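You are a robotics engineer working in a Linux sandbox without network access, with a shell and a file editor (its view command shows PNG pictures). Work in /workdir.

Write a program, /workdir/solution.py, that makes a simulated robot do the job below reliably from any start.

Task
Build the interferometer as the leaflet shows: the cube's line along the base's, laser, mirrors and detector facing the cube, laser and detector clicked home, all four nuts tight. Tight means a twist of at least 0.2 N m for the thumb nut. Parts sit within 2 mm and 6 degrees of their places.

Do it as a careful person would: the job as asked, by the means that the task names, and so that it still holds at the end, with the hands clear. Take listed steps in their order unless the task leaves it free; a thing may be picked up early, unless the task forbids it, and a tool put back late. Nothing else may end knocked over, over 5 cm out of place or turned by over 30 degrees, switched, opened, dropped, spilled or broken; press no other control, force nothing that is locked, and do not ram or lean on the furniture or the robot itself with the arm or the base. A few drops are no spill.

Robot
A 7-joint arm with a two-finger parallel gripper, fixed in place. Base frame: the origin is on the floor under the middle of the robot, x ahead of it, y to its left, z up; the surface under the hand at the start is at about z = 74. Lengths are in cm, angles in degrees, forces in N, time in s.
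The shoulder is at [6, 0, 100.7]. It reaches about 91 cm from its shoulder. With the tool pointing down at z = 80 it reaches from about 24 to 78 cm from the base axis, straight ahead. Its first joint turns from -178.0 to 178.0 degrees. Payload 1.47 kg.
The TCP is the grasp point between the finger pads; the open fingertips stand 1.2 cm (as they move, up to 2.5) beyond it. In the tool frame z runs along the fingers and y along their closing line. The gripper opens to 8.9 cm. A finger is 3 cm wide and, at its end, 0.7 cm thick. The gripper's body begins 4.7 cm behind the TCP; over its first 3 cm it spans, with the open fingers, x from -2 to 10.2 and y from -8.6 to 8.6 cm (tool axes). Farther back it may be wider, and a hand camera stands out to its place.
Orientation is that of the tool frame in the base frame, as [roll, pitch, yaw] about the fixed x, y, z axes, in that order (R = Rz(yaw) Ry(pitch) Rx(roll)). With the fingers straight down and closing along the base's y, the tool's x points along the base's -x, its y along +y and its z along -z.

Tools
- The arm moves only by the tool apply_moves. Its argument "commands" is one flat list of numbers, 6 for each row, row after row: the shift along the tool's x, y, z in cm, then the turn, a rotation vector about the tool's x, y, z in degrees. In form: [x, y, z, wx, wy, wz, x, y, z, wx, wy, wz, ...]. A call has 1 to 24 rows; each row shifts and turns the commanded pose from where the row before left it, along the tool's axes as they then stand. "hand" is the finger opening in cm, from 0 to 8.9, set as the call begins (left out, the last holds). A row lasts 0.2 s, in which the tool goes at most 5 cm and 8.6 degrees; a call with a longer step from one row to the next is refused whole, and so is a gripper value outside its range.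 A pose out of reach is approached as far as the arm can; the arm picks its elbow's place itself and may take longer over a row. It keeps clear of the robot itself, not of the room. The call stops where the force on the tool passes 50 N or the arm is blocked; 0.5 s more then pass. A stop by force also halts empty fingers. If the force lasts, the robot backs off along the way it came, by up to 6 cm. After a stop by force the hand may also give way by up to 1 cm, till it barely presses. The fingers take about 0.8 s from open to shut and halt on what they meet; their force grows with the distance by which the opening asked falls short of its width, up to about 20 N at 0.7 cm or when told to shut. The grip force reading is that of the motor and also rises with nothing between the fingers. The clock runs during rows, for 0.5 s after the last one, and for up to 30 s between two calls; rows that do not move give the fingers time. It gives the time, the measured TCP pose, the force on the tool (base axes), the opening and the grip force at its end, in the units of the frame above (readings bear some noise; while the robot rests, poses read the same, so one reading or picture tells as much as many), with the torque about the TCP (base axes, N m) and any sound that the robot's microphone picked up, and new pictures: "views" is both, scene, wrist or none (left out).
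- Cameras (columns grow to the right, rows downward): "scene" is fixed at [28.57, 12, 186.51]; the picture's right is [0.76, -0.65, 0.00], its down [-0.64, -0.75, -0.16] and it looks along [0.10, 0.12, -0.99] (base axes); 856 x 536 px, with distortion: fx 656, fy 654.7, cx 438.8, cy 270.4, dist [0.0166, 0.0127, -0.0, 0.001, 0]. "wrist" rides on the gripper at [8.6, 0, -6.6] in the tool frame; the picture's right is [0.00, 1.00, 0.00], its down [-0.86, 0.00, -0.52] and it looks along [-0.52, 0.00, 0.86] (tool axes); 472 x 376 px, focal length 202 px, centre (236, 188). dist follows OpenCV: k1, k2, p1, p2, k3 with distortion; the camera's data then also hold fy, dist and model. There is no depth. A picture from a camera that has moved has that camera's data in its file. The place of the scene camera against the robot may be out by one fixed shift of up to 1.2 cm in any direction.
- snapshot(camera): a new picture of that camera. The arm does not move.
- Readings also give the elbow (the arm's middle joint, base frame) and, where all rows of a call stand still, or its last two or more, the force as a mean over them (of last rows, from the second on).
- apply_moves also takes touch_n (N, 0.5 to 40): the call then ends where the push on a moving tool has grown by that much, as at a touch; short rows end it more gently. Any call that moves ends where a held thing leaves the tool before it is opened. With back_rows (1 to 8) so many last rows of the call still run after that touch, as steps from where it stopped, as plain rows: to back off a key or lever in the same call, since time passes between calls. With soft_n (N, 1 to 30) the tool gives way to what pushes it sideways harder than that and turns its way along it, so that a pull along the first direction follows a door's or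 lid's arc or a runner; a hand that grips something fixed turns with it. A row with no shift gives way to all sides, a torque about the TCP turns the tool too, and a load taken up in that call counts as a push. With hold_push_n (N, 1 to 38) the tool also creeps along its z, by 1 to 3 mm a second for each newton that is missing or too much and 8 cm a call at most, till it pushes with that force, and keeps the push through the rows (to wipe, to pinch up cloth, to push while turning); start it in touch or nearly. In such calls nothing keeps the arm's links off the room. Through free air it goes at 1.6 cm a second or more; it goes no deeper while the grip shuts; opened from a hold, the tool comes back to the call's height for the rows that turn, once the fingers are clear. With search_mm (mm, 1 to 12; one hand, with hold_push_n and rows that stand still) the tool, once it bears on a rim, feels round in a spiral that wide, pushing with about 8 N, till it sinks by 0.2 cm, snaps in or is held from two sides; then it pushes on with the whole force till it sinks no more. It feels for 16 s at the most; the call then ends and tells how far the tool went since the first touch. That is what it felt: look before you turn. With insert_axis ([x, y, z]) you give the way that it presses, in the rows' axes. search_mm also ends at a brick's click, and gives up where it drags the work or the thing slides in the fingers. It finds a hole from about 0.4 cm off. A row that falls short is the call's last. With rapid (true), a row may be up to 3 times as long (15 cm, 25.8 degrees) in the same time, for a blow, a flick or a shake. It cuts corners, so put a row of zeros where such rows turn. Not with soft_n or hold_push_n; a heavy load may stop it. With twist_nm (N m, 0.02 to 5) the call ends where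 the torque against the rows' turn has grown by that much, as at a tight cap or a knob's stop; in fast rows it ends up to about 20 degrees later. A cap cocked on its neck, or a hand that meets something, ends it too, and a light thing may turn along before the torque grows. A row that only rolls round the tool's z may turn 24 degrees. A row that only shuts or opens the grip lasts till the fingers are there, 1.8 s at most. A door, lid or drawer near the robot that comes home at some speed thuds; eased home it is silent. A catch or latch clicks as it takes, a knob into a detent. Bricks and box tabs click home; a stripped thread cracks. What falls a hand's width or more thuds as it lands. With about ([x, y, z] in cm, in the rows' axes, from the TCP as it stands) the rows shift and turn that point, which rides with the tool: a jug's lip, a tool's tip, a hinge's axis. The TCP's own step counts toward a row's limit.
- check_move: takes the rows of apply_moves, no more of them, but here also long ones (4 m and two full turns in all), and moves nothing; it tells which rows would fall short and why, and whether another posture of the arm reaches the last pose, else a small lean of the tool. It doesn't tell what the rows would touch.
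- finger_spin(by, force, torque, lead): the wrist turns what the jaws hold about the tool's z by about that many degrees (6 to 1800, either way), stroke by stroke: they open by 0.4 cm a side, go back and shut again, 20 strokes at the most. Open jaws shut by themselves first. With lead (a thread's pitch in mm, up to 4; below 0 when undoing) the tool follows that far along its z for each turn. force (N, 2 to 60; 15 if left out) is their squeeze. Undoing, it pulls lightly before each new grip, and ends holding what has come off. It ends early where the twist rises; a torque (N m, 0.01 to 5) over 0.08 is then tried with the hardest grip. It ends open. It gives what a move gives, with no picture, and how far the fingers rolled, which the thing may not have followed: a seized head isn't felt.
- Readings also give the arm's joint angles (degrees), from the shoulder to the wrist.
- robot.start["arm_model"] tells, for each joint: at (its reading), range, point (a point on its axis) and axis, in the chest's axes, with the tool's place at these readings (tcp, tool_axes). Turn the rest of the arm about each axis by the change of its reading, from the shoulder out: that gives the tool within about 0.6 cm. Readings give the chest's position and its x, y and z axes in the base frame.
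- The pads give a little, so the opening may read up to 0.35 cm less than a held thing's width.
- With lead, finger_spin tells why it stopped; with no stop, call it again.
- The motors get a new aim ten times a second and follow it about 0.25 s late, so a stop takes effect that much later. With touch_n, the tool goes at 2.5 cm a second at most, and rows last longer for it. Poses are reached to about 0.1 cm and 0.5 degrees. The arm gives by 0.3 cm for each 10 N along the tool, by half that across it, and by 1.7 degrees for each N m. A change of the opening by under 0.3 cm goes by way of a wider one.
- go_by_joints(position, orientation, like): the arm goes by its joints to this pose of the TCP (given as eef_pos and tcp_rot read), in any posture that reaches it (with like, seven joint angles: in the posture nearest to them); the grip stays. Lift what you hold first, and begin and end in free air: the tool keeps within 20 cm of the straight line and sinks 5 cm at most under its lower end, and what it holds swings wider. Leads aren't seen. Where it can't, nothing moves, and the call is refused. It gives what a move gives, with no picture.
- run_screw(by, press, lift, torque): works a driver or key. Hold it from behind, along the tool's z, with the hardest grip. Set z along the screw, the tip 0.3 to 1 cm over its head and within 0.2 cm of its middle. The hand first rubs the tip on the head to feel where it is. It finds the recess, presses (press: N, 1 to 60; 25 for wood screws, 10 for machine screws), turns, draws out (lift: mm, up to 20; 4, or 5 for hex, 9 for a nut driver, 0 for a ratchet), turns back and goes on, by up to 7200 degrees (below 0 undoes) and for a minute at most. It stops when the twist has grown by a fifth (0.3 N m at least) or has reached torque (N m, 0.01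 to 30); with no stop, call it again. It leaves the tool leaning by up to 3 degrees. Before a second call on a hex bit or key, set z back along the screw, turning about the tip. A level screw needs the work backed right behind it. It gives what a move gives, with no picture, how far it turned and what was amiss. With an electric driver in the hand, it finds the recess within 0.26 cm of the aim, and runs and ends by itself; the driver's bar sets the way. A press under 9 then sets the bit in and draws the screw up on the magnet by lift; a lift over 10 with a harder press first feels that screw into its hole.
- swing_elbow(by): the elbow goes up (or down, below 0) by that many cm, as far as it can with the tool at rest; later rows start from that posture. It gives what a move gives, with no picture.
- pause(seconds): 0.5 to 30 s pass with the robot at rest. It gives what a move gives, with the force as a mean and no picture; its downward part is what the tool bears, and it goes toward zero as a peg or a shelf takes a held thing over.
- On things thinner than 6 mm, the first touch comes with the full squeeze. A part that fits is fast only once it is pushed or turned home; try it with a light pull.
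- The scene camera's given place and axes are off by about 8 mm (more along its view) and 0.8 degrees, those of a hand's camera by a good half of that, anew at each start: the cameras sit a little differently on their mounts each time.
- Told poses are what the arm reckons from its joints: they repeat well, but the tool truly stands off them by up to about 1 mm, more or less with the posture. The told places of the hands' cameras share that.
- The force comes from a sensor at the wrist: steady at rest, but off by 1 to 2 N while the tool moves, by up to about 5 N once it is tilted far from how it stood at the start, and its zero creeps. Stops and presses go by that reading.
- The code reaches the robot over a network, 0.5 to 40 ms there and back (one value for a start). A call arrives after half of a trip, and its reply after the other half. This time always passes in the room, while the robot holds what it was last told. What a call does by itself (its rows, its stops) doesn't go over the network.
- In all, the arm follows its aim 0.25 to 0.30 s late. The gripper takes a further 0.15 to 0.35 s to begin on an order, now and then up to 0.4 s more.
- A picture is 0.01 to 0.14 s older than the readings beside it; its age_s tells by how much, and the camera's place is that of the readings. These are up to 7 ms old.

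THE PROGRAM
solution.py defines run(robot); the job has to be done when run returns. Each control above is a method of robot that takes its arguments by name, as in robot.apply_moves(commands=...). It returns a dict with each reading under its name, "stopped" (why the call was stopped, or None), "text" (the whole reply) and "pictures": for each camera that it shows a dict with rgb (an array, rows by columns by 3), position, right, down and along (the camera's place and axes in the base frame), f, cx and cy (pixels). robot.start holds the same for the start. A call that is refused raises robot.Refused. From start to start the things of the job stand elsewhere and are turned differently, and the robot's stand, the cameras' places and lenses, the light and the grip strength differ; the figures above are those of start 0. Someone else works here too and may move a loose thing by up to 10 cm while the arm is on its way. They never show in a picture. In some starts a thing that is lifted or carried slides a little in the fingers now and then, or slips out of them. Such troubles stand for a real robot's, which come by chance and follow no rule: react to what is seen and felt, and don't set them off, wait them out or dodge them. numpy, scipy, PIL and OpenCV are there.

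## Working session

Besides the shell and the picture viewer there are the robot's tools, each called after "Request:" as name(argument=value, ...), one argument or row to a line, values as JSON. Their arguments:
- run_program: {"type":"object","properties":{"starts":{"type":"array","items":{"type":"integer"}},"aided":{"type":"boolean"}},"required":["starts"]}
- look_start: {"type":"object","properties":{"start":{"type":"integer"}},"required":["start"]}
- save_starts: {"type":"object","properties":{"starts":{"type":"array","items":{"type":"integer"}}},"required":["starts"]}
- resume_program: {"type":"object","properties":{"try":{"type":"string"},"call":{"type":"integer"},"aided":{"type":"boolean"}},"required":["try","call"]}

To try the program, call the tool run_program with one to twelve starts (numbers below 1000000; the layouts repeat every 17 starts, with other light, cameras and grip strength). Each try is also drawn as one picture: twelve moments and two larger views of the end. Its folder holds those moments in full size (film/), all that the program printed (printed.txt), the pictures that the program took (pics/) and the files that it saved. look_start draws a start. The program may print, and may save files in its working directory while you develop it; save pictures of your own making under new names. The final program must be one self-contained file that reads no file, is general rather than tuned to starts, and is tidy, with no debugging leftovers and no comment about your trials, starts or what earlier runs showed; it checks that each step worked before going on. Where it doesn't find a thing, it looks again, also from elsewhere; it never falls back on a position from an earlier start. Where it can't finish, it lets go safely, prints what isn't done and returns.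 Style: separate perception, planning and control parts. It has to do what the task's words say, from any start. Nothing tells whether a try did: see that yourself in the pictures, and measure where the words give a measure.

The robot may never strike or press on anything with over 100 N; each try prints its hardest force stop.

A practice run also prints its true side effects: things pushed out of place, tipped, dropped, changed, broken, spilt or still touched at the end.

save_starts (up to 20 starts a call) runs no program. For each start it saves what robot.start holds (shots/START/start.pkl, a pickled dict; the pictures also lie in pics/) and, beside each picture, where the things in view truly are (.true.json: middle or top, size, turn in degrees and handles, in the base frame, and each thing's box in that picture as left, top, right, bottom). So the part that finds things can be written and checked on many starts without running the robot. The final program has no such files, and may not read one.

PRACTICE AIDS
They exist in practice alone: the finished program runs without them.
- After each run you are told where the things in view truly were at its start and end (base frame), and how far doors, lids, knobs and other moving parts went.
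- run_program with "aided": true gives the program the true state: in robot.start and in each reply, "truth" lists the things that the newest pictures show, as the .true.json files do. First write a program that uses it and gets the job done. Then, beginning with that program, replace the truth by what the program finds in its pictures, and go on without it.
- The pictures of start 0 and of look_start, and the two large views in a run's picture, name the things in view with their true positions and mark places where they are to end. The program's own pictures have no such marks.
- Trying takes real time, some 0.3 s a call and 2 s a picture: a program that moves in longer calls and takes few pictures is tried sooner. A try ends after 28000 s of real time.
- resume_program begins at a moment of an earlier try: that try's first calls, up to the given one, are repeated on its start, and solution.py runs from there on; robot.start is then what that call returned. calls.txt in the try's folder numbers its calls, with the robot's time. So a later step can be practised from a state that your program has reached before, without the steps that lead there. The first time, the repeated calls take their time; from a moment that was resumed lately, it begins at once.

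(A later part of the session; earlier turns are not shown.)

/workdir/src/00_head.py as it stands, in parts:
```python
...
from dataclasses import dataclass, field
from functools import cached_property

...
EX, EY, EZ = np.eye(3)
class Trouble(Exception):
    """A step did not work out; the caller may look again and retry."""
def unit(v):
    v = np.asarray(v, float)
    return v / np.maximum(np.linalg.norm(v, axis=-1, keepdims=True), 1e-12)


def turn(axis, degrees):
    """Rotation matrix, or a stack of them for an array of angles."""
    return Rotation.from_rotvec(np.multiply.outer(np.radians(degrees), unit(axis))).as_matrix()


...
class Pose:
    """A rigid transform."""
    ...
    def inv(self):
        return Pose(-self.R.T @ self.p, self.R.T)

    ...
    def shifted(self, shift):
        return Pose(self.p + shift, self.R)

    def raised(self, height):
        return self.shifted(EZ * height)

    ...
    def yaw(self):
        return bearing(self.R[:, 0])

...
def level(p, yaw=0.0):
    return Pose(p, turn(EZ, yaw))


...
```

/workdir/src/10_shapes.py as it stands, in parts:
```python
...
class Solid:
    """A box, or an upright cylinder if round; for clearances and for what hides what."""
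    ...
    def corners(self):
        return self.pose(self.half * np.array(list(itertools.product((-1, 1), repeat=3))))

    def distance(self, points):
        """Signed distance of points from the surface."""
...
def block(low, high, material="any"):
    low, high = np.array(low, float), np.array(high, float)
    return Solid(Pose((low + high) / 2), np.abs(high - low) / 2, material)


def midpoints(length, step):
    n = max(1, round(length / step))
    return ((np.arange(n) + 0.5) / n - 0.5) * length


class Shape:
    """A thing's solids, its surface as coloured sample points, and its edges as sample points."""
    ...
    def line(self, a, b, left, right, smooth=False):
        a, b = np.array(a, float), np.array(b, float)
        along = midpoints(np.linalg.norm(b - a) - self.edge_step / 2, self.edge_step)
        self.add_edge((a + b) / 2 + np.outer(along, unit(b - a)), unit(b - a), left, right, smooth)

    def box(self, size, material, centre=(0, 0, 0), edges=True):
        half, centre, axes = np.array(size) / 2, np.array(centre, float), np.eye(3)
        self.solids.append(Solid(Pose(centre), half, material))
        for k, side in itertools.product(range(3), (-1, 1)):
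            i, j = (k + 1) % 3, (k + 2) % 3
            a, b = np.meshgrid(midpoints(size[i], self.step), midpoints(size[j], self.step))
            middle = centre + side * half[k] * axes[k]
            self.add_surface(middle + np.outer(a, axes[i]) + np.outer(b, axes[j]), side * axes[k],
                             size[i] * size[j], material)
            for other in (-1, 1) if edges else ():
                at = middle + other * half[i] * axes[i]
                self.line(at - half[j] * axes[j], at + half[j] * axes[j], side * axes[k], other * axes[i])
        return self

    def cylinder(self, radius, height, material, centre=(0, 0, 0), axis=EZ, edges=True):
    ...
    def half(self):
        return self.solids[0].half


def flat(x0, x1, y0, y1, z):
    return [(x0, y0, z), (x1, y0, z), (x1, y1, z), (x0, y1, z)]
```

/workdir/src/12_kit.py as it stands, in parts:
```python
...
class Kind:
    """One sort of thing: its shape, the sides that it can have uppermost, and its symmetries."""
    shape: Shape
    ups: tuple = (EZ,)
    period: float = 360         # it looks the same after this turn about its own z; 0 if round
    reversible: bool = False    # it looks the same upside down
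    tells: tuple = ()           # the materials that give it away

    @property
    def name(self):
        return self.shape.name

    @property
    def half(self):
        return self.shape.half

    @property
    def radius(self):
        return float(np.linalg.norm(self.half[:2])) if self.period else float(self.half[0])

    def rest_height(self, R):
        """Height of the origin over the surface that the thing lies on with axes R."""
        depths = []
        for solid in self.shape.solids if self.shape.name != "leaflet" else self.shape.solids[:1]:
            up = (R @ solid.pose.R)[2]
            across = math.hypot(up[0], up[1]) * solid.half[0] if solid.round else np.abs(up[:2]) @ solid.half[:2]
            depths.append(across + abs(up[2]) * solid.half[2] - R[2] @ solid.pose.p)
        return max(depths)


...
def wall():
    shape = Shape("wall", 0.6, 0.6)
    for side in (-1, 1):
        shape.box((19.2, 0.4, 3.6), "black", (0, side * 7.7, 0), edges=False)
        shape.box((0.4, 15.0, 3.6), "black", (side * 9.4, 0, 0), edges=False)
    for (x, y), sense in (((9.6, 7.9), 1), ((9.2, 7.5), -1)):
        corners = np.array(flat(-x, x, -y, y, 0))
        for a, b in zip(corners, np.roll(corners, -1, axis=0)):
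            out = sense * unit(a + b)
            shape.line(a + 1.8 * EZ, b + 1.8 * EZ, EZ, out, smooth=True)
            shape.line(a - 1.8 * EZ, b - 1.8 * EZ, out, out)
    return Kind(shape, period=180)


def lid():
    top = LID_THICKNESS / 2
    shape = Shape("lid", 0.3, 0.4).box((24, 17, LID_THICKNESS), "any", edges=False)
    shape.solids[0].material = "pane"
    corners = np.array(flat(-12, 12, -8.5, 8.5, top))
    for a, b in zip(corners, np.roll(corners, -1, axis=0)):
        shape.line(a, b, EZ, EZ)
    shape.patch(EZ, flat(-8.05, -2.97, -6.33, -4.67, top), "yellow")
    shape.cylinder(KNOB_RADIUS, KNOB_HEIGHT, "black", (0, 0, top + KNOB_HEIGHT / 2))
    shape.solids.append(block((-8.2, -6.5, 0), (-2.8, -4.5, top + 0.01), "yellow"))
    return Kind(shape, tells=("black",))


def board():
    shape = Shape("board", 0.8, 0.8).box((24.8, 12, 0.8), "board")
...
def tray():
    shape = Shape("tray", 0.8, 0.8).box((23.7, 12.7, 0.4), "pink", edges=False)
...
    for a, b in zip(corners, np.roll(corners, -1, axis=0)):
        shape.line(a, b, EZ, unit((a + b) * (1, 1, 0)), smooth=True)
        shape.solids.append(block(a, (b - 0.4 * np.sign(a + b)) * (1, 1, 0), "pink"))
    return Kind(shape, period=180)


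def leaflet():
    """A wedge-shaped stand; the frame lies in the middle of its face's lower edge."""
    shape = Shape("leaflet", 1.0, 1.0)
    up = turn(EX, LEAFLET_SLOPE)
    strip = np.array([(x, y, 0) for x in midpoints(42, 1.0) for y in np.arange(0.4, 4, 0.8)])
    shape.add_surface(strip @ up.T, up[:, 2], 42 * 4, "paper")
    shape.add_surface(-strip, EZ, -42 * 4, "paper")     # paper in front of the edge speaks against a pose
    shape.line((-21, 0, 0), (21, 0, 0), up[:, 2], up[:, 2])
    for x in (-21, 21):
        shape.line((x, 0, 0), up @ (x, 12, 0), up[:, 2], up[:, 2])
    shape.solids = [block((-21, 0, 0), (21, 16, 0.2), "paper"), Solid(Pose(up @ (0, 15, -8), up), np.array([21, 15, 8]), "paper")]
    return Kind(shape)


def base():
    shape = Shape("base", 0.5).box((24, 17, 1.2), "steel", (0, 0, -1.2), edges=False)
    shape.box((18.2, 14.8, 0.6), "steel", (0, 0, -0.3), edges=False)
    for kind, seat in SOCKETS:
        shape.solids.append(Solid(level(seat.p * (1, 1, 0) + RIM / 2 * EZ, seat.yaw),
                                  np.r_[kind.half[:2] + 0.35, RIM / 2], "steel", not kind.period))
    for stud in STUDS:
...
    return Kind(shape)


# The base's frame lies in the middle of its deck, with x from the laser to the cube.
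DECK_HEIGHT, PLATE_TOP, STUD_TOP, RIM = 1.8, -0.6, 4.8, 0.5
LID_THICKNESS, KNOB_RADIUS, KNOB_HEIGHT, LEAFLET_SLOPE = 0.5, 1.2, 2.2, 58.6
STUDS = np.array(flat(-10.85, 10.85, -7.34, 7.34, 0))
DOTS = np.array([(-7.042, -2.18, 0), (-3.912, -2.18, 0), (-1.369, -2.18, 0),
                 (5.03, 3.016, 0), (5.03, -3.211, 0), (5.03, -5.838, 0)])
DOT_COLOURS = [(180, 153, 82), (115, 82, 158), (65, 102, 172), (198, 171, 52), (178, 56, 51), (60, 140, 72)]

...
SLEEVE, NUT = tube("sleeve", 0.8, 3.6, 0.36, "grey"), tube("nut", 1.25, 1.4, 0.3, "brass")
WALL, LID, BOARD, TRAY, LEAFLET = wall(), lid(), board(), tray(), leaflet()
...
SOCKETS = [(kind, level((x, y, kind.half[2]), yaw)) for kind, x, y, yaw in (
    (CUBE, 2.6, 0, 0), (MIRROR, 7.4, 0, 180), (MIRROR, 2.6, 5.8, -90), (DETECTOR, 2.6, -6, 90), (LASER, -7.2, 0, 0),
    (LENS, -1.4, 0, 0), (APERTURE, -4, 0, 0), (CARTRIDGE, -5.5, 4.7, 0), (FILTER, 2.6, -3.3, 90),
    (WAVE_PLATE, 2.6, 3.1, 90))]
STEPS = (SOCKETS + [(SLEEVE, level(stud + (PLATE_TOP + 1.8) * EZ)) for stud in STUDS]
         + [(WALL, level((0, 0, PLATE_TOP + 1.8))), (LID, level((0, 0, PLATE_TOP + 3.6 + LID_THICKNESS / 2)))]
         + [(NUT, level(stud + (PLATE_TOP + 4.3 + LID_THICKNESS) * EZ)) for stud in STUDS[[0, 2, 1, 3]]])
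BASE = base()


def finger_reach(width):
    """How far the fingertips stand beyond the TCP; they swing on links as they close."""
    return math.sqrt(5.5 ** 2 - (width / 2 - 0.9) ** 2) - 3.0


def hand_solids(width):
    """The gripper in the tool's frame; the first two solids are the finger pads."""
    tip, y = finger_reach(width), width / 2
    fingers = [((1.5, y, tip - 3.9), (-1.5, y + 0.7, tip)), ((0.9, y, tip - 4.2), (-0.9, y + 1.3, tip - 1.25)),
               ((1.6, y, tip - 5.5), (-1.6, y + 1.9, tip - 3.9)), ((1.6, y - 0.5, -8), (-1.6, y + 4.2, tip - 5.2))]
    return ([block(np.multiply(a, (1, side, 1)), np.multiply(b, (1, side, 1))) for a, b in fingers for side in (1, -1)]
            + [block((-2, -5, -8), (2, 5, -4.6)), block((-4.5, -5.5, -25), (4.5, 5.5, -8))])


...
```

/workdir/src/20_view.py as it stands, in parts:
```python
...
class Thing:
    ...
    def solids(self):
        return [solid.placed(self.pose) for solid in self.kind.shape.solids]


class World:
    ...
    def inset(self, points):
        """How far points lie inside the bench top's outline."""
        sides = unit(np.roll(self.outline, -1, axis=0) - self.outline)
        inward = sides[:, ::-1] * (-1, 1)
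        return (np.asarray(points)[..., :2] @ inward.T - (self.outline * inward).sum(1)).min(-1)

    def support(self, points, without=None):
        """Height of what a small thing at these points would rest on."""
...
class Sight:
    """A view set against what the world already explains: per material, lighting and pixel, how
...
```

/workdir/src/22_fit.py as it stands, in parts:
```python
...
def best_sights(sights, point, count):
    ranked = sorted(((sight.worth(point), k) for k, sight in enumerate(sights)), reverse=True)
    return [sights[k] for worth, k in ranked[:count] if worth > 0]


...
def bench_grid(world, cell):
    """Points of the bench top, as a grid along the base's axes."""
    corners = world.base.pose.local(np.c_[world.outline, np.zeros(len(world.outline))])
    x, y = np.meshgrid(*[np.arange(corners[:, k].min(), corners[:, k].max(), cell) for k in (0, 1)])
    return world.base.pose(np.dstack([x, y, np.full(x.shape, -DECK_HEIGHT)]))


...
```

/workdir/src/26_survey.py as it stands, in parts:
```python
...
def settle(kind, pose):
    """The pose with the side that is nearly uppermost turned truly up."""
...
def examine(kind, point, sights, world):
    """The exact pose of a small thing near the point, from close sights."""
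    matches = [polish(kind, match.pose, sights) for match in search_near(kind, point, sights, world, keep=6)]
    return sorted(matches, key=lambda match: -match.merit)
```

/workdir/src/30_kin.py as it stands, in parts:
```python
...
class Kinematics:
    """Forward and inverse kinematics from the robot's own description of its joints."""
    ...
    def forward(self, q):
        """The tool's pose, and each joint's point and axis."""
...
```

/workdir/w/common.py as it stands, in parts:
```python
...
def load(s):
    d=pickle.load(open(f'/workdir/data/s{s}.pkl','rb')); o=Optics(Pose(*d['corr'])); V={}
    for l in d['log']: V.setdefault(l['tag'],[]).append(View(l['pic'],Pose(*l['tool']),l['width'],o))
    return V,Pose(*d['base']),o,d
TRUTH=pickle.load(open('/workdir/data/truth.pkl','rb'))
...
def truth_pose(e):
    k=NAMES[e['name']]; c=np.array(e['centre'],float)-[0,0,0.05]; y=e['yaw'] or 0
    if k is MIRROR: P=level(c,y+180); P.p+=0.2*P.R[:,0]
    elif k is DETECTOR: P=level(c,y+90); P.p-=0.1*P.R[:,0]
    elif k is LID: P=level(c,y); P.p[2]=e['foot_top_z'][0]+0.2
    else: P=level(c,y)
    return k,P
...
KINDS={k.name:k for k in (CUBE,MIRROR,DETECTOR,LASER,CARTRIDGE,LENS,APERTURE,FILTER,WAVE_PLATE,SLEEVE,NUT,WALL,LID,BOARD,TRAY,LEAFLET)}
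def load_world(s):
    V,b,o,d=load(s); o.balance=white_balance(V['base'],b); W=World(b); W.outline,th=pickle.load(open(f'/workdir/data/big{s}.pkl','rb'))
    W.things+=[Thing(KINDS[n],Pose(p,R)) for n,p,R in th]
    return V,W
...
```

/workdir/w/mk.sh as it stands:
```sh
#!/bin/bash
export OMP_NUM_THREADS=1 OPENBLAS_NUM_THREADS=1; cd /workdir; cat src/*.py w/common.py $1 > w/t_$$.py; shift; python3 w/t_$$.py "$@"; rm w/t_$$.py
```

View /workdir/w/m.png

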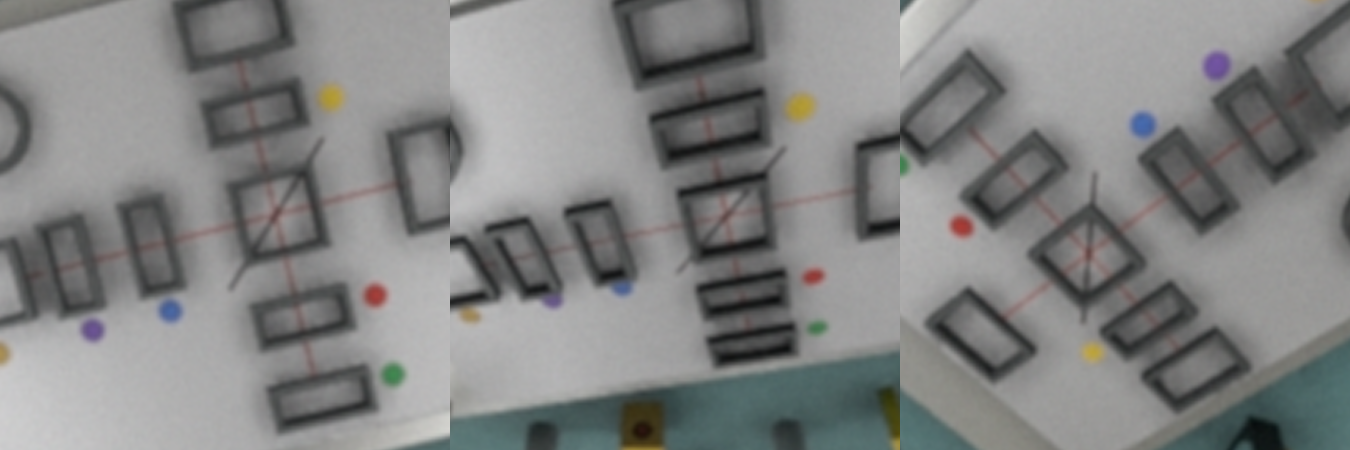

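```bash
cd /workdir && python3 - <<'E'
s=open('src/12_kit.py').read()
a=s.index('def base():'); b=s.index("# The base's frame lies")
s=s[:a]+'''def base():
    shape = Shape("base", 0.5, 0.25).box((24, 17, 1.2), "steel", (0, 0, -1.2), edges=False)
    shape.box((18.2, 14.8, 0.6), "steel", (0, 0, -0.3), edges=False).outline(flat(-12, 12, -8.5, 8.5, -0.55), 1)
    for kind, seat in SOCKETS:
        floor = level(seat.p * (1, 1, 0), seat.yaw)
        shape.solids.append(Solid(floor.raised(RIM / 2), np.r_[kind.half[:2] + 0.35, RIM / 2], "steel", not kind.period))
        for grow, sense, z in ((0.35, 1, RIM - 0.06), (0.35, 1, 0), (0.04, -1, RIM - 0.06)) if kind.period else ():
            x, y = kind.half[:2] + grow
            shape.outline(floor(flat(-x, x, -y, y, z)), sense, foot=not z)
    for stud in STUDS:
        shape.cylinder(0.27, STUD_TOP - PLATE_TOP, "any", stud + (STUD_TOP + PLATE_TOP) / 2 * EZ)
    for dot in DOTS:
        shape.spot(EZ, dot, DOT_RADIUS, "any")
    return Kind(shape)


'''+s[b:]
s=s.replace("DOT_COLOURS =","DOT_RADIUS = 0.42\nDOT_COLOURS =")
s=s.replace('''        corners = np.array(flat(-x, x, -y, y, 0))
        for a, b in zip(corners, np.roll(corners, -1, axis=0)):
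            out = sense * unit(a + b)
            shape.line(a + 1.8 * EZ, b + 1.8 * EZ, EZ, out, smooth=True)
            shape.line(a - 1.8 * EZ, b - 1.8 * EZ, out, out)
    return Kind(shape, period=180)''','''        shape.outline(flat(-x, x, -y, y, 1.8), sense).outline(flat(-x, x, -y, y, -1.8), sense, foot=True)
    return Kind(shape, period=180, reversible=True, handles=(0, 1, 2, 3))''')
s=s.replace('''    corners = np.array(flat(-11.85, 11.85, -6.35, 6.35, 0.65))
    for a, b in zip(corners, np.roll(corners, -1, axis=0)):
        shape.line(a, b, EZ, unit((a + b) * (1, 1, 0)), smooth=True)
''','''    corners = flat(-11.85, 11.85, -6.35, 6.35, 0.65)
    shape.outline(corners, 1)
    for a, b in zip(corners, np.roll(corners, -1, axis=0)):
''')
s=s.replace('''    return Kind(shape, tells=("black",))


def board''','''    return Kind(shape, tells=("black",), handles=(1,))


def board''')
s=s.replace('''    tells: tuple = ()           # the materials that give it away
''','''    tells: tuple = ()           # the materials that give it away
    handles: tuple = (0,)       # the solids that it may be held by
''')
s=s.replace('''        for solid in self.shape.solids if self.shape.name != "leaflet" else self.shape.solids[:1]:
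''','''        for solid in self.shape.solids[:self.footing]:
''').replace('''    handles: tuple = (0,) ''','''    footing: int = None         # how many of its solids it rests on, if not all
    handles: tuple = (0,) ''').replace('''np.array([21, 15, 8]), "paper")]
    return Kind(shape)''','''np.array([21, 15, 8]), "paper")]
    return Kind(shape, footing=1)''')
a=s.index('def hand_solids(width):')
s=s[:a]+'''def hand_solids(width, shut=None):
    """The gripper in the tool's frame; given 'shut', all that it sweeps as it closes to that width."""
    inner = (width if shut is None else shut) / 2
    tip, y = max(finger_reach(width), finger_reach(2 * inner)), width / 2
    fingers = [((1.5, inner, tip - 3.9), (-1.5, y + 0.7, tip)), ((0.9, y, tip - 4.2), (-0.9, y + 1.3, tip - 1.25)),
               ((1.6, y, tip - 5.5), (-1.6, y + 1.9, tip - 3.9)), ((1.6, y - 0.5, -8), (-1.6, y + 4.2, tip - 5.2))]
    return ([block(np.multiply(a, (1, side, 1)), np.multiply(b, (1, side, 1))) for a, b in fingers for side in (1, -1)]
            + [block((-2, -5, -8), (2, 5, -4.6)), block((-4.5, -5.5, -29), (4.5, 5.5, -8))])


CAMERA_POD = block((2, -3, -14), (10.8, 3, -4.5))
'''
s=s.replace("BASE = base()\n","BASE = base()\nSMALL_KINDS = list(dict.fromkeys(kind for kind, _ in STEPS if kind not in (WALL, LID)))\n")
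open('src/12_kit.py','w').write(s)

s=open('src/10_shapes.py').read()
s=s.replace('''    def box(self, size''','''    def outline(self, corners, sense, foot=False):
        """The top (or foot) edges of upright faces round a level polygon, looking out (1) or in (-1)."""
        for a, b in zip(corners, np.roll(corners, -1, axis=0)):
            out = sense * unit((a + b) / 2 - corners.mean(0))
            self.line(a, b, out if foot else EZ, out, smooth=not foot)
        return self

    def box(self, size''')
s=s.replace("return [(x0, y0, z), (x1, y0, z), (x1, y1, z), (x0, y1, z)]","return np.array([(x0, y0, z), (x1, y0, z), (x1, y1, z), (x0, y1, z)], float)")
open('src/10_shapes.py','w').write(s)
E
cat > src/32_clear.py <<'E'


def box_gaps(p, R, half, q, S, size):
    """Gaps between pairs of boxes along their best separating axis; below 0 where they overlap."""
    T, t = np.einsum("nji,njk->nik", R, S), np.einsum("nji,nj->ni", R, q - p)
    A, i, j = np.abs(T), [1, 2, 0], [2, 0, 1]
    own = np.abs(t) - half - np.einsum("nij,nj->ni", A, size)
    other = np.abs(np.einsum("nij,ni->nj", T, t)) - size - np.einsum("nij,ni->nj", A, half)
    crossed = (np.abs(t[:, j, None] * T[:, i] - t[:, i, None] * T[:, j]) - half[:, i, None] * A[:, j]
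               - half[:, j, None] * A[:, i] - size[:, None, i] * A[:, :, j] - size[:, None, j] * A[:, :, i])
    crossed = np.where(A < 0.995, crossed / np.sqrt(np.maximum(1 - T ** 2, 0.009)), -np.inf)
    return np.maximum(np.maximum(own, other).max(1), crossed.max((1, 2)))


class Boxes:
    """Solids, stacked for quick tests of clearance."""

    FAR = 3.0

    def __init__(self, solids):
        self.p, self.R = np.array([s.pose.p for s in solids]), np.array([s.pose.R for s in solids])
        self.half, self.round = np.array([s.half for s in solids]), np.array([s.round for s in solids])
        self.top = self.p[:, 2] + (np.abs(self.R[:, 2]) * self.half).sum(1)

    def gaps(self, moving, pose=Pose()):
        """For each solid, its gap to the nearest of the moving ones at that pose (FAR at most)."""
        p, R = pose(moving.p), pose.R @ moving.R
        apart = np.abs(np.einsum("mnj,njk->mnk", p[:, None] - self.p, self.R)) - self.half
        a, b = np.nonzero(apart.max(2) < np.linalg.norm(moving.half, axis=1)[:, None] + self.FAR)
        gaps = box_gaps(p[a], R[a], moving.half[a], self.p[b], self.R[b], self.half[b])
        close = self.round[b] & (gaps < 1)
        if close.any():     # a cylinder is what three turned boxes have in common
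            m, n = a[close], b[close]
            for spin in turn(EZ, [30, 60]):
                gaps[close] = np.maximum(gaps[close], box_gaps(p[m], R[m], moving.half[m], self.p[n],
                                                               self.R[n] @ spin, self.half[n]))
        least = np.full(len(self.p), self.FAR)
        np.minimum.at(least, b, gaps)
        return least

    def clearance(self, moving, pose=Pose()):
        return float(self.gaps(moving, pose).min())


@cache
def hand_boxes(width, shut=None):
    return Boxes(hand_solids(width, shut) + [CAMERA_POD])


def obstacles(world, without=None):
    """The bench top and all things on it."""
    bench = block((-200, -200, world.table - 50), (200, 200, world.table))
    return Boxes([bench] + [solid for thing in world.things if thing is not without for solid in thing.solids])
E
cat > src/34_grasp.py <<'E'


@dataclass
class Grasp:
    """The tool's pose in the thing's frame, the width between the pads, and the opening to come with."""
    tool: Pose
    width: float
    opening: float
    merit: float

    @property
    def hand(self):
        return hand_boxes(round(self.opening, 2), round(self.width, 2))


def closing_axes(handle):
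    """The nearly level lines along which the fingers can close on a solid, with its width along each."""
    axes = handle.pose.R.T
    if not handle.round:
        lines = list(zip(axes, 2 * handle.half))
    elif abs(axes[2, 2]) > 0.7:
        lines = [(spoke, 2 * handle.half[0]) for spoke in turn(axes[2], np.arange(0, 180, 15)) @ axes[0]]
    else:
        lines = [(unit(np.cross(axes[2], EZ)), 2 * handle.half[0]), (axes[2], 2 * handle.half[2])]
    return [(sense * axis, width) for axis, width in lines for sense in (1, -1) if abs(axis[2]) < 0.6 and width < 6]


def grasps(thing, leans):
    """All sensible grasps of a thing as it lies, with the tool at these leans from upright; the best first."""
    pad = np.array([(x, 0, -z) for x in midpoints(2.8, 0.14) for z in np.arange(0.12, 3.4, 0.14)])
    found = []
    for handle in [thing.solids[k] for k in thing.kind.handles]:
        for closing, width in closing_axes(handle):
            down = unit(closing * closing[2] - EZ)
            side = np.cross(closing, down)
            local = np.abs(down @ handle.pose.R)
            depth = local[2] * handle.half[2] + (math.hypot(*local[:2]) * handle.half[0] if handle.round
                                                 else local[:2] @ handle.half[:2])
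            on_face = thing.kind.half[0] < 0.9 and thing.kind.period and abs(closing @ thing.pose.R[:, 0]) > 0.9
            lifts = [lift for lift in (0.17, 0.3, 0.55, 0.85, 1.15, 1.5, 1.9) if lift < 2 * depth - 0.4]
            for lean in leans:
                R = turn(closing, lean) @ np.c_[side, closing, down]
                sine = math.sin(math.radians(lean))
                ways = np.array(list(itertools.product(lifts, np.arange(-5, 6) * 0.4 if lean else np.arange(-2, 3) * 0.5)))
                tips = handle.pose.p + np.outer(depth - ways[:, 0] - 1.5 * abs(sine), down) + np.outer(ways[:, 1], side)
                touched = tips[:, None] + pad @ R.T
                inside = handle.distance(touched) < 0
                if handle.round and abs(closing @ handle.pose.R[:, 2]) < 0.5:
                    inside &= np.linalg.norm(handle.pose.local(touched)[..., :2], axis=-1) < 0.45
                for tip, (lift, _), points, mask in zip(tips, ways, touched, inside):
                    if mask.sum() >= 15:
                        off_centre = abs((points[mask].mean(0) - handle.pose.p) @ side)
                        merit = (2 * math.sqrt(min(mask.sum() * 0.02, 3.6) / 3.6) - off_centre * (2.5 if handle.round else 1.2)
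                                 - 0.2 * abs((tip - handle.pose.p) @ side) - 0.35 * abs(lift - 0.85) - abs(lean) / 40
                                 - 0.6 * on_face - 1.5 * abs(closing[2]))
                        tool = thing.pose.inv() @ Pose(tip - R[:, 2] * finger_reach(width), R)
                        found += [Grasp(tool, width, width + 1.0, merit), Grasp(tool, width, width + 0.5, merit - 0.6)]
    return sorted(found, key=lambda grasp: -grasp.merit)


def twins(kind, pose):
    """The poses in which a kind looks the same as in this one, the same way up."""
    return [pose @ level((0, 0, 0), yaw) for yaw in np.arange(0, 360, kind.period or 15)]


@dataclass
class Transfer:
    """One pick and place: into the thing's seat if final, else onto a free spot of the bench."""
    thing: Thing
    grasp: Grasp
    goal: Pose
    final: bool = False


class Planner:
    """Chooses viewpoints, routes and grasps that the arm reaches and that touch nothing else."""

    APPROACH = 4.0
    UPRIGHT_LEANS = (0, -12, 12, -24, 24, -34)
    TIPPING_LEANS = (-55, -62, 30, 36)

    def __init__(self, kinematics, world):
        self.kinematics, self.world = kinematics, world

    def posture(self, tool, around, roll_room=6.0):
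        """Joint angles for the tool's pose that keep the wrist and the forearm off the things, or None."""
        q = self.kinematics.posture(tool, roll_room)
        return q if q is not None and around.clearance(self.links(q)) > 0.5 else None

    def links(self, q):
        tool, joints, _ = self.kinematics.forward(q)
        return Boxes([Solid(Pose(joints[4] + share * (joints[3] - joints[4]), tool.R), np.full(3, 4.8))
                      for share in (0, 0.25, 0.5, 0.75)])

    def room(self, grasp, pose, around):
        """Gaps between each obstacle and the hand, as it comes to hold a thing at the pose."""
        tool = pose @ grasp.tool
        gaps = around.gaps(grasp.hand, tool)
        if gaps.min() > 0.1:
            for way in (-tool.R[:, 2] * self.APPROACH / 2, -tool.R[:, 2] * self.APPROACH, EZ * self.APPROACH):
                gaps = np.minimum(gaps, around.gaps(grasp.hand, tool.shifted(way)))
        return gaps

    def reaches(self, tool, around):
        return all(self.posture(tool.shifted(way), around) is not None
                   for way in (0, -tool.R[:, 2] * self.APPROACH, EZ * 7))

    def choose_goal(self, grasp, goals, around):
        """The first of the goals at which this grasp can let go."""
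        for goal in goals:
            if self.room(grasp, goal, around).min() > 0.15 and self.reaches(goal @ grasp.tool, around):
                return goal
        return None

    def best_transfer(self, thing, leans, goals_for, around=None):
        """The best grasp that also suits one of its goals; goals_for(grasp) lists those."""
        around = around or obstacles(self.world, thing)
        beside = around.top > min(solid.corners[:, 2].min() for solid in thing.solids) + 0.25
        best, best_score, reached, failures = None, -np.inf, {}, {}
        for grasp in grasps(thing, leans):
            if grasp.merit + 1.5 <= best_score:
                break
            tool, way = thing.pose @ grasp.tool, grasp.tool.R.round(2).tobytes()
            if not reached.get(way, True) or failures.get(way, 0) >= 12:
                continue
            gaps = self.room(grasp, thing.pose, around)
            score = grasp.merit + 3 * gaps[beside].min(initial=0.5)
            if gaps.min() > 0.1 and score > best_score:
                if way not in reached:
                    reached[way] = self.reaches(tool, around)
                goal = self.choose_goal(grasp, goals_for(grasp), around) if reached[way] else None
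                if goal:
                    best, best_score = Transfer(thing, grasp, goal), score
                else:
                    failures[way] = failures.get(way, 0) + 1
        return best

    def easiest_first(self, grasp, goals):
        """The goals in the order of how little they roll the wrist and how little the tool leans inward."""
        def strain(goal):
            tool = goal @ grasp.tool
            outward = unit((tool.p - self.kinematics.shoulder) * (1, 1, 0))
            return -(tool.R[:, 0] + tool.R[:, 2] / 2) @ outward
        return sorted(goals, key=strain)

    def free_spots(self, thing, radius, count=6):
        """Open places of the bench within easy reach, the best first."""
        world = self.world
        spots = bench_grid(world, 1.5).reshape(-1, 3)
        free = world.inset(spots) - 1
        for other in world.things:
            for solid in other.solids[:4] if other is not thing else ():
                free = np.minimum(free, solid.distance(spots + 0.3 * EZ) - 4 * (other.kind is LEAFLET))
            if other.kind is WALL and other is not thing:
                free[np.all(np.abs(other.pose.local(spots)[:, :2]) < (9.6, 7.9), axis=1)] = 0
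        reach = np.linalg.norm((spots - self.kinematics.shoulder)[:, :2], axis=1)
        cost = (0.03 * np.linalg.norm(spots - thing.pose.p, axis=1) - 0.5 * np.minimum(free - radius, 6)
                + 0.2 * np.maximum(np.abs(reach - 48) - 10, 0) + 1000 * (free < radius + 1.5))
        chosen = []
        while len(chosen) < count and cost.min() < 500:
            chosen.append(spots[cost.argmin()])
            cost[np.linalg.norm(spots - chosen[-1], axis=1) < 6] = 1000
        return chosen

    def bench_poses(self, thing, R):
        """Poses with the side up that R has up, at each free spot in turn, in steps of yaw."""
        radius = 12.5 if thing.kind is WALL else 15 if thing.kind is LID else 2
        return [[Pose(spot + thing.kind.rest_height(R) * EZ, spin @ R) for spin in turn(EZ, np.arange(0, 360, 20))]
                for spot in self.free_spots(thing, radius)]

    def tipping(self, thing, around=None):
        """A transfer that tips a lying or upside-down thing by a quarter turn towards standing."""
        known = {}

        def goals_for(grasp):
            tool = thing.pose @ grasp.tool
            lean_sense = np.sign(np.cross(-EZ, tool.R[:, 2]) @ tool.R[:, 1])
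            R = settle(thing.kind, Pose(R=turn(tool.R[:, 1], -90 * lean_sense) @ thing.pose.R)).R
            upness = abs if thing.kind.reversible else float
            if upness(R[2, 2]) < upness(thing.pose.R[2, 2]) + 0.4:
                return []
            key = R.round(1).tobytes()
            if key not in known:
                known[key] = self.bench_poses(thing, R)[:3]
            return [goal for poses in known[key] for goal in self.easiest_first(grasp, poses)[:7]]

        return self.best_transfer(thing, self.TIPPING_LEANS, goals_for, around)

    def shifting(self, thing, suits=lambda pose: True, around=None):
        """A transfer that puts a thing on a free spot as it lies, in a pose that suits the next transfer."""
        places = [[pose for pose in poses if suits(pose)]
                  for poses in self.bench_poses(thing, settle(thing.kind, thing.pose).R)]
        return self.best_transfer(thing, self.UPRIGHT_LEANS + (34, -45), lambda grasp: [
            goal for poses in places for goal in self.easiest_first(grasp, poses)[:6]], around)

    def seating(self, thing, seat, around=None):
        """A transfer of a standing thing into its seat."""
        goals = twins(thing.kind, self.world.base.pose @ seat)
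        transfer = self.best_transfer(thing, self.UPRIGHT_LEANS, lambda grasp: self.easiest_first(grasp, goals), around)
        if transfer:
            transfer.final = True
        return transfer

    def towards_seat(self, thing, seat, around=None):
        """The next transfer that brings the thing nearer to its seat, or None."""
        if thing.pose.tilt < 40:
            return self.seating(thing, seat, around) or self.shifting(thing, around=around)

        def top_end_near(pose):
            inward = unit((self.kinematics.shoulder - pose.p) * (1, 1, 0))
            return (pose.R[:, 2] if pose.tilt < 140 else pose.R[:, 0]) @ inward > 0.85

        return self.tipping(thing, around) or self.shifting(thing, top_end_near, around)

    def next_transfer(self, thing, seat):
        """The next transfer for the thing; if it is hemmed in, one that clears a neighbour away."""
        transfer = self.towards_seat(thing, seat)
        if transfer:
            return transfer
        loose = [other for other in self.world.things if other is not thing and not other.built_in
                 and other.kind in (*SMALL_KINDS, WALL, LID)]
        gap = {other: min(solid.distance(thing.pose.p) for solid in other.solids) for other in loose}
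        for other in sorted((other for other in loose if gap[other] < 6), key=gap.get):
            transfer = self.shifting(other)
            if transfer:
                return transfer
        raise Trouble(f"no way to take hold of the {thing.kind.name}")
E
sed -i 's/from functools import cached_property/from functools import cache, cached_property/' src/00_head.py
cat > w/t_plan.py <<'E'
def truth_world(s):
    V,W=load_world(s); views=V['survey']+V['close']+V['base'][:2]
    try: W.things+=[Thing(KINDS[n],Pose(p,R)) for n,p,R in pickle.load(open(f'data/things{s}.pkl','rb'))]
    except FileNotFoundError:
        S=[Sight(v,W) for v in views]; n=len(W.things)
        for e in TRUTH[s]:
            k,P=truth_pose(e)
            if k is WALL: continue
            if e['tilt']>3:
                M=examine(k,P.p,best_sights(S,P.p,3),W); P=min(M,key=lambda m:abs(m.pose.tilt-e['tilt'])//15).pose
                P.p[2]=e['foot_top_z'][0]-0.06+k.rest_height(P.R)
            W.things.append(Thing(k,P))
        for nm,p,R in pickle.load(open(f'data/small{s}.pkl','rb')):
            if nm=='nut' and all(np.linalg.norm(t.pose.p-p)>1.5 for t in W.things): W.things.append(Thing(NUT,level([p[0],p[1],W.support(p)+0.7])))
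        pickle.dump([(t.kind.name,t.pose.p,t.pose.R) for t in W.things[n:]],open(f'data/things{s}.pkl','wb'))
    return W
for s in map(int,sys.argv[1:]):
    W=truth_world(s); P=Planner(Kinematics(load(s)[3]['start']),W); out=[]; t0=time.time()
    for kind,seat in STEPS:
        for it in range(6):
            if not W.loose(kind): out.append('NONE '+kind.name); break
            th=min(W.loose(kind),key=lambda t:t.pose.tilt) if it==0 else th; t=time.time()
            try: tr=P.next_transfer(th,seat)
            except Trouble as e: out.append('FAIL '+kind.name+str(W.base.pose.local(th.pose.p).round(0))); W.things.remove(th); break
            tool=tr.thing.pose@tr.grasp.tool; ln=180-tool.tilt; ar=obstacles(W,tr.thing); g=P.room(tr.grasp,tr.thing.pose,ar)[ar.top>tr.thing.pose.p[2]-tr.thing.kind.rest_height(tr.thing.pose.R)+0.25].min()
            if not tr.final or ln>1 or g<0.3 or tr.grasp.merit<0.8 or time.time()-t>5: out.append(f'{tr.thing.kind.name}{"" if tr.final else "*"} t{tr.thing.pose.tilt:.0f}>{tr.goal.tilt:.0f} l{ln:.0f} w{tr.grasp.width:.1f}/{tr.grasp.opening:.1f} g{g:.1f} m{tr.grasp.merit:.1f} {time.time()-t:.0f}s')
            tr.thing.pose=tr.goal
            if tr.final: th.built_in=True; break
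        else: out.append('LOOP '+kind.name)
    print(s,round(time.time()-t0),' | '.join(out),flush=True)
E
(timeout 550 w/mk.sh w/t_plan.py 0 1 2 3 4 5 6 8 9 & timeout 550 w/mk.sh w/t_plan.py 7 10 11 12 13 14 15 16; wait) 2>&1 | sort -n
```

```text
0 22 mirror* t79>90 l5 w2.6/3.6 g0.4 m1.3 1s | mirror* t90>90 l0 w2.6/3.6 g3.0 m1.7 0s | mirror* t90>90 l0 w2.6/3.6 g3.0 m1.7 0s | mirror* t90>90 l0 w2.6/3.6 g3.0 m1.7 0s | mirror* t90>90 l0 w2.6/3.6 g3.0 m1.7 0s | mirror* t90>90 l0 w2.6/3.6 g3.0 m1.7 0s | LOOP mirror | mirror* t83>90 l15 w2.6/3.6 g0.4 m0.4 1s | mirror* t90>90 l0 w2.6/3.6 g3.0 m1.7 0s | mirror* t90>90 l0 w2.6/3.6 g3.0 m1.7 0s | mirror* t90>90 l0 w2.6/3.6 g3.0 m1.7 0s | mirror* t90>90 l0 w2.6/3.6 g3.0 m1.7 0s | mirror* t90>90 l0 w2.6/3.6 g3.0 m1.7 0s | LOOP mirror | cartridge* t90>90 l0 w2.2/3.2 g0.4 m1.6 1s | cartridge* t90>90 l0 w2.6/3.6 g3.0 m1.8 1s | cartridge* t90>90 l0 w2.6/3.6 g3.0 m1.8 0s | cartridge* t90>90 l0 w2.6/3.6 g3.0 m1.8 1s | cartridge* t90>90 l0 w2.6/3.6 g3.0 m1.8 0s | cartridge* t90>90 l0 w2.6/3.6 g3.0 m1.8 1s | LOOP cartridge | filter* t90>90 l0 w2.4/3.4 g0.8 m1.1 0s | filter* t90>90 l0 w2.4/3.4 g2.9 m1.1 0s | filter* t90>90 l0 w2.4/3.4 g2.9 m1.1 0s | filter* t90>90 l0 w2.4/3.4 g2.9 m1.1 0s | filter* t90>90 l0 w2.4/3.4 g2.9 m1.1 0s | filter* t90>90 l0 w2.4/3.4 g2.9 m1.1 0s | LOOP filter | FAIL wall[20. 39.  0.] | nut t0>0 l12 w2.5/3.5 g3.0 m0.4 0s
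1 13 wall* t0>0 l12 w0.4/1.4 g3.0 m1.5 1s | wall* t0>0 l0 w0.4/1.4 g3.0 m2.0 1s | wall* t0>0 l0 w0.4/1.4 g3.0 m2.0 1s | wall* t0>0 l0 w0.4/1.4 g3.0 m2.0 1s | wall* t0>0 l0 w0.4/1.4 g3.0 m2.0 1s | wall* t0>0 l0 w0.4/1.4 g3.0 m2.0 1s | LOOP wall | lid t0>0 l12 w2.4/3.4 g3.0 m0.7 1s
2 13 cube t0>0 l12 w2.0/3.0 g3.0 m1.1 0s | detector t0>0 l24 w0.8/1.8 g2.0 m0.6 0s | aperture t0>0 l12 w2.4/3.4 g3.0 m0.9 0s | wall* t0>0 l0 w0.4/1.4 g3.0 m2.0 1s | wall* t0>0 l0 w0.4/1.4 g3.0 m2.0 1s | wall* t0>0 l0 w0.4/1.4 g3.0 m2.0 1s | wall* t0>0 l0 w0.4/1.4 g3.0 m2.0 1s | wall* t0>0 l0 w0.4/1.4 g3.0 m2.0 1s | wall* t0>0 l0 w0.4/1.4 g3.0 m2.0 1s | LOOP wall | lid t0>0 l12 w2.4/3.4 g3.0 m0.7 1s | nut t0>0 l0 w2.5/3.5 g0.4 m0.6 1s | nut t0>0 l0 w2.5/3.5 g0.9 m0.8 0s
3 13 cube t0>0 l12 w2.0/3.0 g1.6 m1.1 0s | wall* t0>0 l0 w0.4/1.4 g3.0 m2.0 1s | wall* t0>0 l0 w0.4/1.4 g3.0 m2.0 1s | wall* t0>0 l0 w0.4/1.4 g3.0 m2.0 1s | wall* t0>0 l0 w0.4/1.4 g3.0 m2.0 1s | wall* t0>0 l0 w0.4/1.4 g3.0 m2.0 1s | wall* t0>0 l0 w0.4/1.4 g3.0 m2.0 1s | LOOP wall
4 13 mirror* t90>90 l0 w2.6/3.6 g0.4 m0.4 0s | mirror* t90>90 l0 w2.6/3.6 g2.6 m1.7 0s | mirror* t90>90 l0 w2.6/3.6 g3.0 m1.7 0s | mirror* t90>90 l0 w2.6/3.6 g3.0 m1.7 0s | mirror* t90>90 l0 w2.6/3.6 g3.0 m1.7 0s | mirror* t90>90 l0 w2.6/3.6 g3.0 m1.7 0s | LOOP mirror | cartridge* t90>90 l0 w2.6/3.6 g0.6 m1.6 1s | cartridge* t90>90 l0 w2.6/3.6 g2.6 m1.8 1s | cartridge* t90>90 l0 w2.6/3.6 g2.6 m1.8 1s | cartridge* t90>90 l0 w2.6/3.6 g2.6 m1.8 1s | cartridge* t90>90 l0 w2.6/3.6 g2.6 m1.8 1s | cartridge* t90>90 l0 w2.6/3.6 g2.6 m1.8 1s | LOOP cartridge | sleeve t0>0 l12 w1.6/2.6 g2.7 m1.2 1s | wall t0>0 l24 w0.4/1.4 g3.0 m1.1 0s | nut t0>0 l24 w2.5/3.5 g3.0 m-0.1 0s | nut t0>0 l0 w2.5/3.5 g0.4 m0.7 1s
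5 17 lens* t90>90 l0 w2.8/3.8 g0.6 m1.0 1s | lens* t90>90 l0 w0.8/1.8 g2.5 m1.4 1s | lens* t90>90 l0 w0.8/1.8 g3.0 m1.4 1s | lens* t90>90 l0 w0.8/1.8 g3.0 m1.4 1s | lens* t90>90 l0 w0.8/1.8 g3.0 m1.4 1s | lens* t90>90 l0 w0.8/1.8 g3.0 m1.4 1s | LOOP lens | wave plate* t90>90 l24 w2.4/3.4 g0.5 m-0.6 0s | wave plate* t90>90 l0 w2.4/3.4 g0.6 m1.1 0s | wave plate* t90>90 l0 w2.4/3.4 g0.6 m1.1 0s | wave plate* t90>90 l0 w2.4/3.4 g0.6 m1.1 0s | wave plate* t90>90 l0 w2.4/3.4 g0.6 m1.1 0s | wave plate* t90>90 l0 w2.4/3.4 g0.6 m1.1 0s | LOOP wave plate | FAIL wall[-12.  42.   0.] | nut t0>0 l12 w2.5/3.5 g3.0 m0.4 0s | nut t0>0 l12 w2.5/3.5 g3.0 m0.4 0s | nut t0>0 l0 w2.5/3.5 g0.9 m0.6 0s
6 15 mirror* t79>90 l7 w2.6/3.6 g0.4 m0.6 1s | mirror* t90>90 l0 w2.6/3.6 g1.1 m1.7 0s | mirror* t90>90 l0 w2.6/3.6 g1.1 m1.7 0s | mirror* t90>90 l0 w2.6/3.6 g1.1 m1.7 0s | mirror* t90>90 l0 w2.6/3.6 g1.1 m1.7 0s | mirror* t90>90 l0 w2.6/3.6 g1.1 m1.7 0s | LOOP mirror | detector* t80>90 l4 w0.8/1.8 g0.6 m1.0 1s | detector* t90>90 l0 w0.8/1.8 g2.1 m1.4 1s | detector* t90>90 l0 w0.8/1.8 g1.9 m1.4 0s | detector* t90>90 l0 w0.8/1.8 g1.9 m1.4 0s | detector* t90>90 l0 w0.8/1.8 g1.9 m1.4 0s | detector* t90>90 l0 w0.8/1.8 g1.9 m1.4 0s | LOOP detector | cartridge* t90>90 l0 w2.2/3.2 g1.2 m1.6 0s | cartridge* t90>90 l0 w2.6/3.6 g3.0 m1.8 0s | cartridge* t90>90 l0 w2.6/3.6 g3.0 m1.8 0s | cartridge* t90>90 l0 w2.6/3.6 g3.0 m1.8 0s | cartridge* t90>90 l0 w2.6/3.6 g3.0 m1.8 0s | cartridge* t90>90 l0 w2.6/3.6 g3.0 m1.8 0s | LOOP cartridge | nut t0>0 l0 w2.5/3.5 g0.6 m0.8 0s
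7 19 wall* t0>0 l24 w0.4/1.4 g3.0 m1.1 1s | wall* t0>0 l12 w0.4/1.4 g3.0 m1.5 2s | wall* t0>0 l12 w0.4/1.4 g3.0 m1.5 1s | wall* t0>0 l12 w0.4/1.4 g3.0 m1.5 1s | wall* t0>0 l12 w0.4/1.4 g3.0 m1.5 1s | wall* t0>0 l12 w0.4/1.4 g3.0 m1.5 1s | LOOP wall | lid t0>0 l12 w2.4/3.4 g3.0 m0.7 1s | nut t0>0 l12 w2.5/3.5 g3.0 m0.4 0s | nut t0>0 l0 w2.5/3.5 g0.7 m0.8 4s
8 14 detector t0>0 l12 w0.8/1.8 g1.4 m1.0 0s | filter* t90>90 l0 w2.4/3.4 g0.8 m1.1 0s | filter* t90>90 l0 w2.4/3.4 g3.0 m1.1 0s | filter* t90>90 l0 w2.4/3.4 g3.0 m1.1 0s | filter* t90>90 l0 w2.4/3.4 g3.0 m1.1 0s | filter* t90>90 l0 w2.4/3.4 g3.0 m1.1 0s | filter* t90>90 l0 w2.4/3.4 g3.0 m1.1 0s | LOOP filter | wall* t0>0 l0 w0.4/1.4 g3.0 m2.0 1s | wall* t0>0 l0 w0.4/1.4 g3.0 m2.0 1s | wall* t0>0 l0 w0.4/1.4 g3.0 m2.0 1s | wall* t0>0 l0 w0.4/1.4 g3.0 m2.0 1s | wall* t0>0 l0 w0.4/1.4 g3.0 m2.0 1s | wall* t0>0 l0 w0.4/1.4 g3.0 m2.0 1s | LOOP wall
9 10 mirror t0>0 l12 w2.6/3.6 g0.6 m1.3 0s | lens* t90>90 l0 w2.4/3.4 g0.8 m0.6 0s | lens* t90>90 l0 w2.4/3.4 g2.6 m1.1 0s | lens* t90>90 l0 w2.4/3.4 g2.6 m1.1 0s | lens* t90>90 l0 w2.4/3.4 g2.6 m1.1 0s | lens* t90>90 l0 w2.4/3.4 g2.6 m1.1 0s | lens* t90>90 l0 w2.4/3.4 g2.6 m1.1 0s | LOOP lens | sleeve t0>0 l12 w1.6/2.6 g3.0 m1.2 1s | FAIL wall[-29.  11.   0.] | lid t0>0 l12 w2.4/3.4 g3.0 m0.7 1s | nut t0>0 l0 w2.5/3.5 g0.6 m0.8 0s
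10 14 detector t0>0 l12 w2.6/3.6 g1.0 m0.9 0s | aperture* t90>90 l0 w2.4/3.4 g0.8 m1.1 0s | aperture* t90>90 l0 w2.4/3.4 g0.6 m1.1 0s | aperture* t90>90 l0 w2.4/3.4 g0.6 m1.1 0s | aperture* t90>90 l0 w2.4/3.4 g0.6 m1.1 0s | aperture* t90>90 l0 w2.4/3.4 g0.6 m1.1 0s | aperture* t90>90 l0 w2.4/3.4 g0.6 m1.1 0s | LOOP aperture | wall* t0>0 l0 w0.4/1.4 g3.0 m2.0 1s | wall* t0>0 l0 w0.4/1.4 g3.0 m2.0 1s | wall* t0>0 l0 w0.4/1.4 g3.0 m2.0 1s | wall* t0>0 l0 w0.4/1.4 g3.0 m2.0 1s | wall* t0>0 l0 w0.4/1.4 g3.0 m2.0 1s | wall* t0>0 l0 w0.4/1.4 g3.0 m2.0 1s | LOOP wall | nut t0>0 l0 w2.5/3.5 g0.8 m0.6 1s
11 15 cube t0>0 l12 w2.0/3.0 g0.5 m1.1 0s | mirror t0>0 l12 w2.6/3.6 g0.3 m1.3 0s | aperture* t90>90 l0 w2.4/3.4 g0.9 m1.1 0s | aperture* t90>90 l0 w2.4/3.4 g3.0 m1.1 0s | aperture* t90>90 l0 w2.4/3.4 g3.0 m1.1 0s | aperture* t90>90 l0 w2.4/3.4 g3.0 m1.1 0s | aperture* t90>90 l0 w2.4/3.4 g3.0 m1.1 0s | aperture* t90>90 l0 w2.4/3.4 g3.0 m1.1 0s | LOOP aperture | wall* t0>0 l0 w0.4/1.4 g1.3 m2.0 1s | wall* t0>0 l0 w0.4/1.4 g3.0 m2.0 1s | wall* t0>0 l0 w0.4/1.4 g3.0 m2.0 1s | wall* t0>0 l0 w0.4/1.4 g3.0 m2.0 1s | wall* t0>0 l0 w0.4/1.4 g3.0 m2.0 1s | wall* t0>0 l0 w0.4/1.4 g3.0 m2.0 1s | LOOP wall | lid t0>0 l34 w2.4/3.4 g3.0 m0.0 1s | nut t0>0 l12 w2.5/3.5 g2.8 m0.4 0s | nut t0>0 l12 w2.5/3.5 g2.3 m0.4 0s | nut t0>0 l0 w2.5/3.5 g0.4 m0.8 1s
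12 11 mirror* t90>90 l12 w2.6/3.6 g0.4 m-0.3 1s | mirror* t90>90 l0 w2.6/3.6 g2.9 m1.7 0s | mirror* t90>90 l0 w2.6/3.6 g2.9 m1.7 0s | mirror* t90>90 l0 w2.6/3.6 g2.9 m1.7 0s | mirror* t90>90 l0 w2.6/3.6 g2.9 m1.7 0s | mirror* t90>90 l0 w2.6/3.6 g2.9 m1.7 0s | LOOP mirror | lid t0>0 l34 w2.4/3.4 g3.0 m0.0 1s | nut t0>0 l12 w2.5/3.5 g1.0 m0.4 0s | nut t0>0 l12 w2.5/3.5 g3.0 m0.4 0s
13 12 wall* t0>0 l0 w0.4/1.4 g3.0 m2.0 1s | wall* t0>0 l0 w0.4/1.4 g3.0 m2.0 1s | wall* t0>0 l0 w0.4/1.4 g3.0 m2.0 1s | wall* t0>0 l0 w0.4/1.4 g3.0 m2.0 1s | wall* t0>0 l0 w0.4/1.4 g3.0 m2.0 1s | wall* t0>0 l0 w0.4/1.4 g3.0 m2.0 1s | LOOP wall | nut t0>0 l0 w2.5/3.5 g0.6 m0.8 0s
14 14 filter* t90>90 l0 w2.4/3.4 g0.5 m1.1 0s | filter* t90>90 l0 w2.4/3.4 g3.0 m1.1 0s | filter* t90>90 l0 w2.4/3.4 g3.0 m1.1 0s | filter* t90>90 l0 w2.4/3.4 g3.0 m1.1 0s | filter* t90>90 l0 w2.4/3.4 g3.0 m1.1 0s | filter* t90>90 l0 w2.4/3.4 g3.0 m1.1 0s | LOOP filter | wall* t0>0 l0 w0.4/1.4 g3.0 m2.0 1s | wall* t0>0 l0 w0.4/1.4 g3.0 m2.0 1s | wall* t0>0 l0 w0.4/1.4 g3.0 m2.0 1s | wall* t0>0 l0 w0.4/1.4 g3.0 m2.0 1s | wall* t0>0 l0 w0.4/1.4 g3.0 m2.0 1s | wall* t0>0 l0 w0.4/1.4 g3.0 m2.0 1s | LOOP wall | nut t0>0 l0 w2.5/3.5 g0.4 m0.7 1s | nut t0>0 l0 w2.5/3.5 g0.6 m0.6 1s
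15 10 mirror* t81>90 l5 w2.6/3.6 g0.5 m0.8 1s | mirror* t90>90 l0 w2.6/3.6 g3.0 m1.7 0s | mirror* t90>90 l0 w2.6/3.6 g3.0 m1.7 0s | mirror* t90>90 l0 w2.6/3.6 g3.0 m1.7 0s | mirror* t90>90 l0 w2.6/3.6 g3.0 m1.7 0s | mirror* t90>90 l0 w2.6/3.6 g3.0 m1.7 0s | LOOP mirror | nut t0>0 l0 w2.5/3.5 g0.4 m0.6 1s
16 13 mirror* t90>90 l0 w2.6/3.6 g0.5 m0.5 0s | mirror* t90>90 l0 w2.6/3.6 g3.0 m1.7 0s | mirror* t90>90 l0 w2.6/3.6 g3.0 m1.7 0s | mirror* t90>90 l0 w2.6/3.6 g3.0 m1.7 0s | mirror* t90>90 l0 w2.6/3.6 g3.0 m1.7 0s | mirror* t90>90 l0 w2.6/3.6 g3.0 m1.7 0s | LOOP mirror | laser* t75>90 l15 w2.6/3.6 g0.6 m1.6 1s | laser* t90>90 l0 w2.0/3.0 g3.0 m2.0 1s | laser* t90>90 l0 w2.0/3.0 g3.0 m2.0 1s | laser* t90>90 l0 w2.0/3.0 g3.0 m2.0 1s | laser* t90>90 l0 w2.0/3.0 g3.0 m2.0 1s | laser* t90>90 l0 w2.0/3.0 g3.0 m2.0 1s | LOOP laser
```

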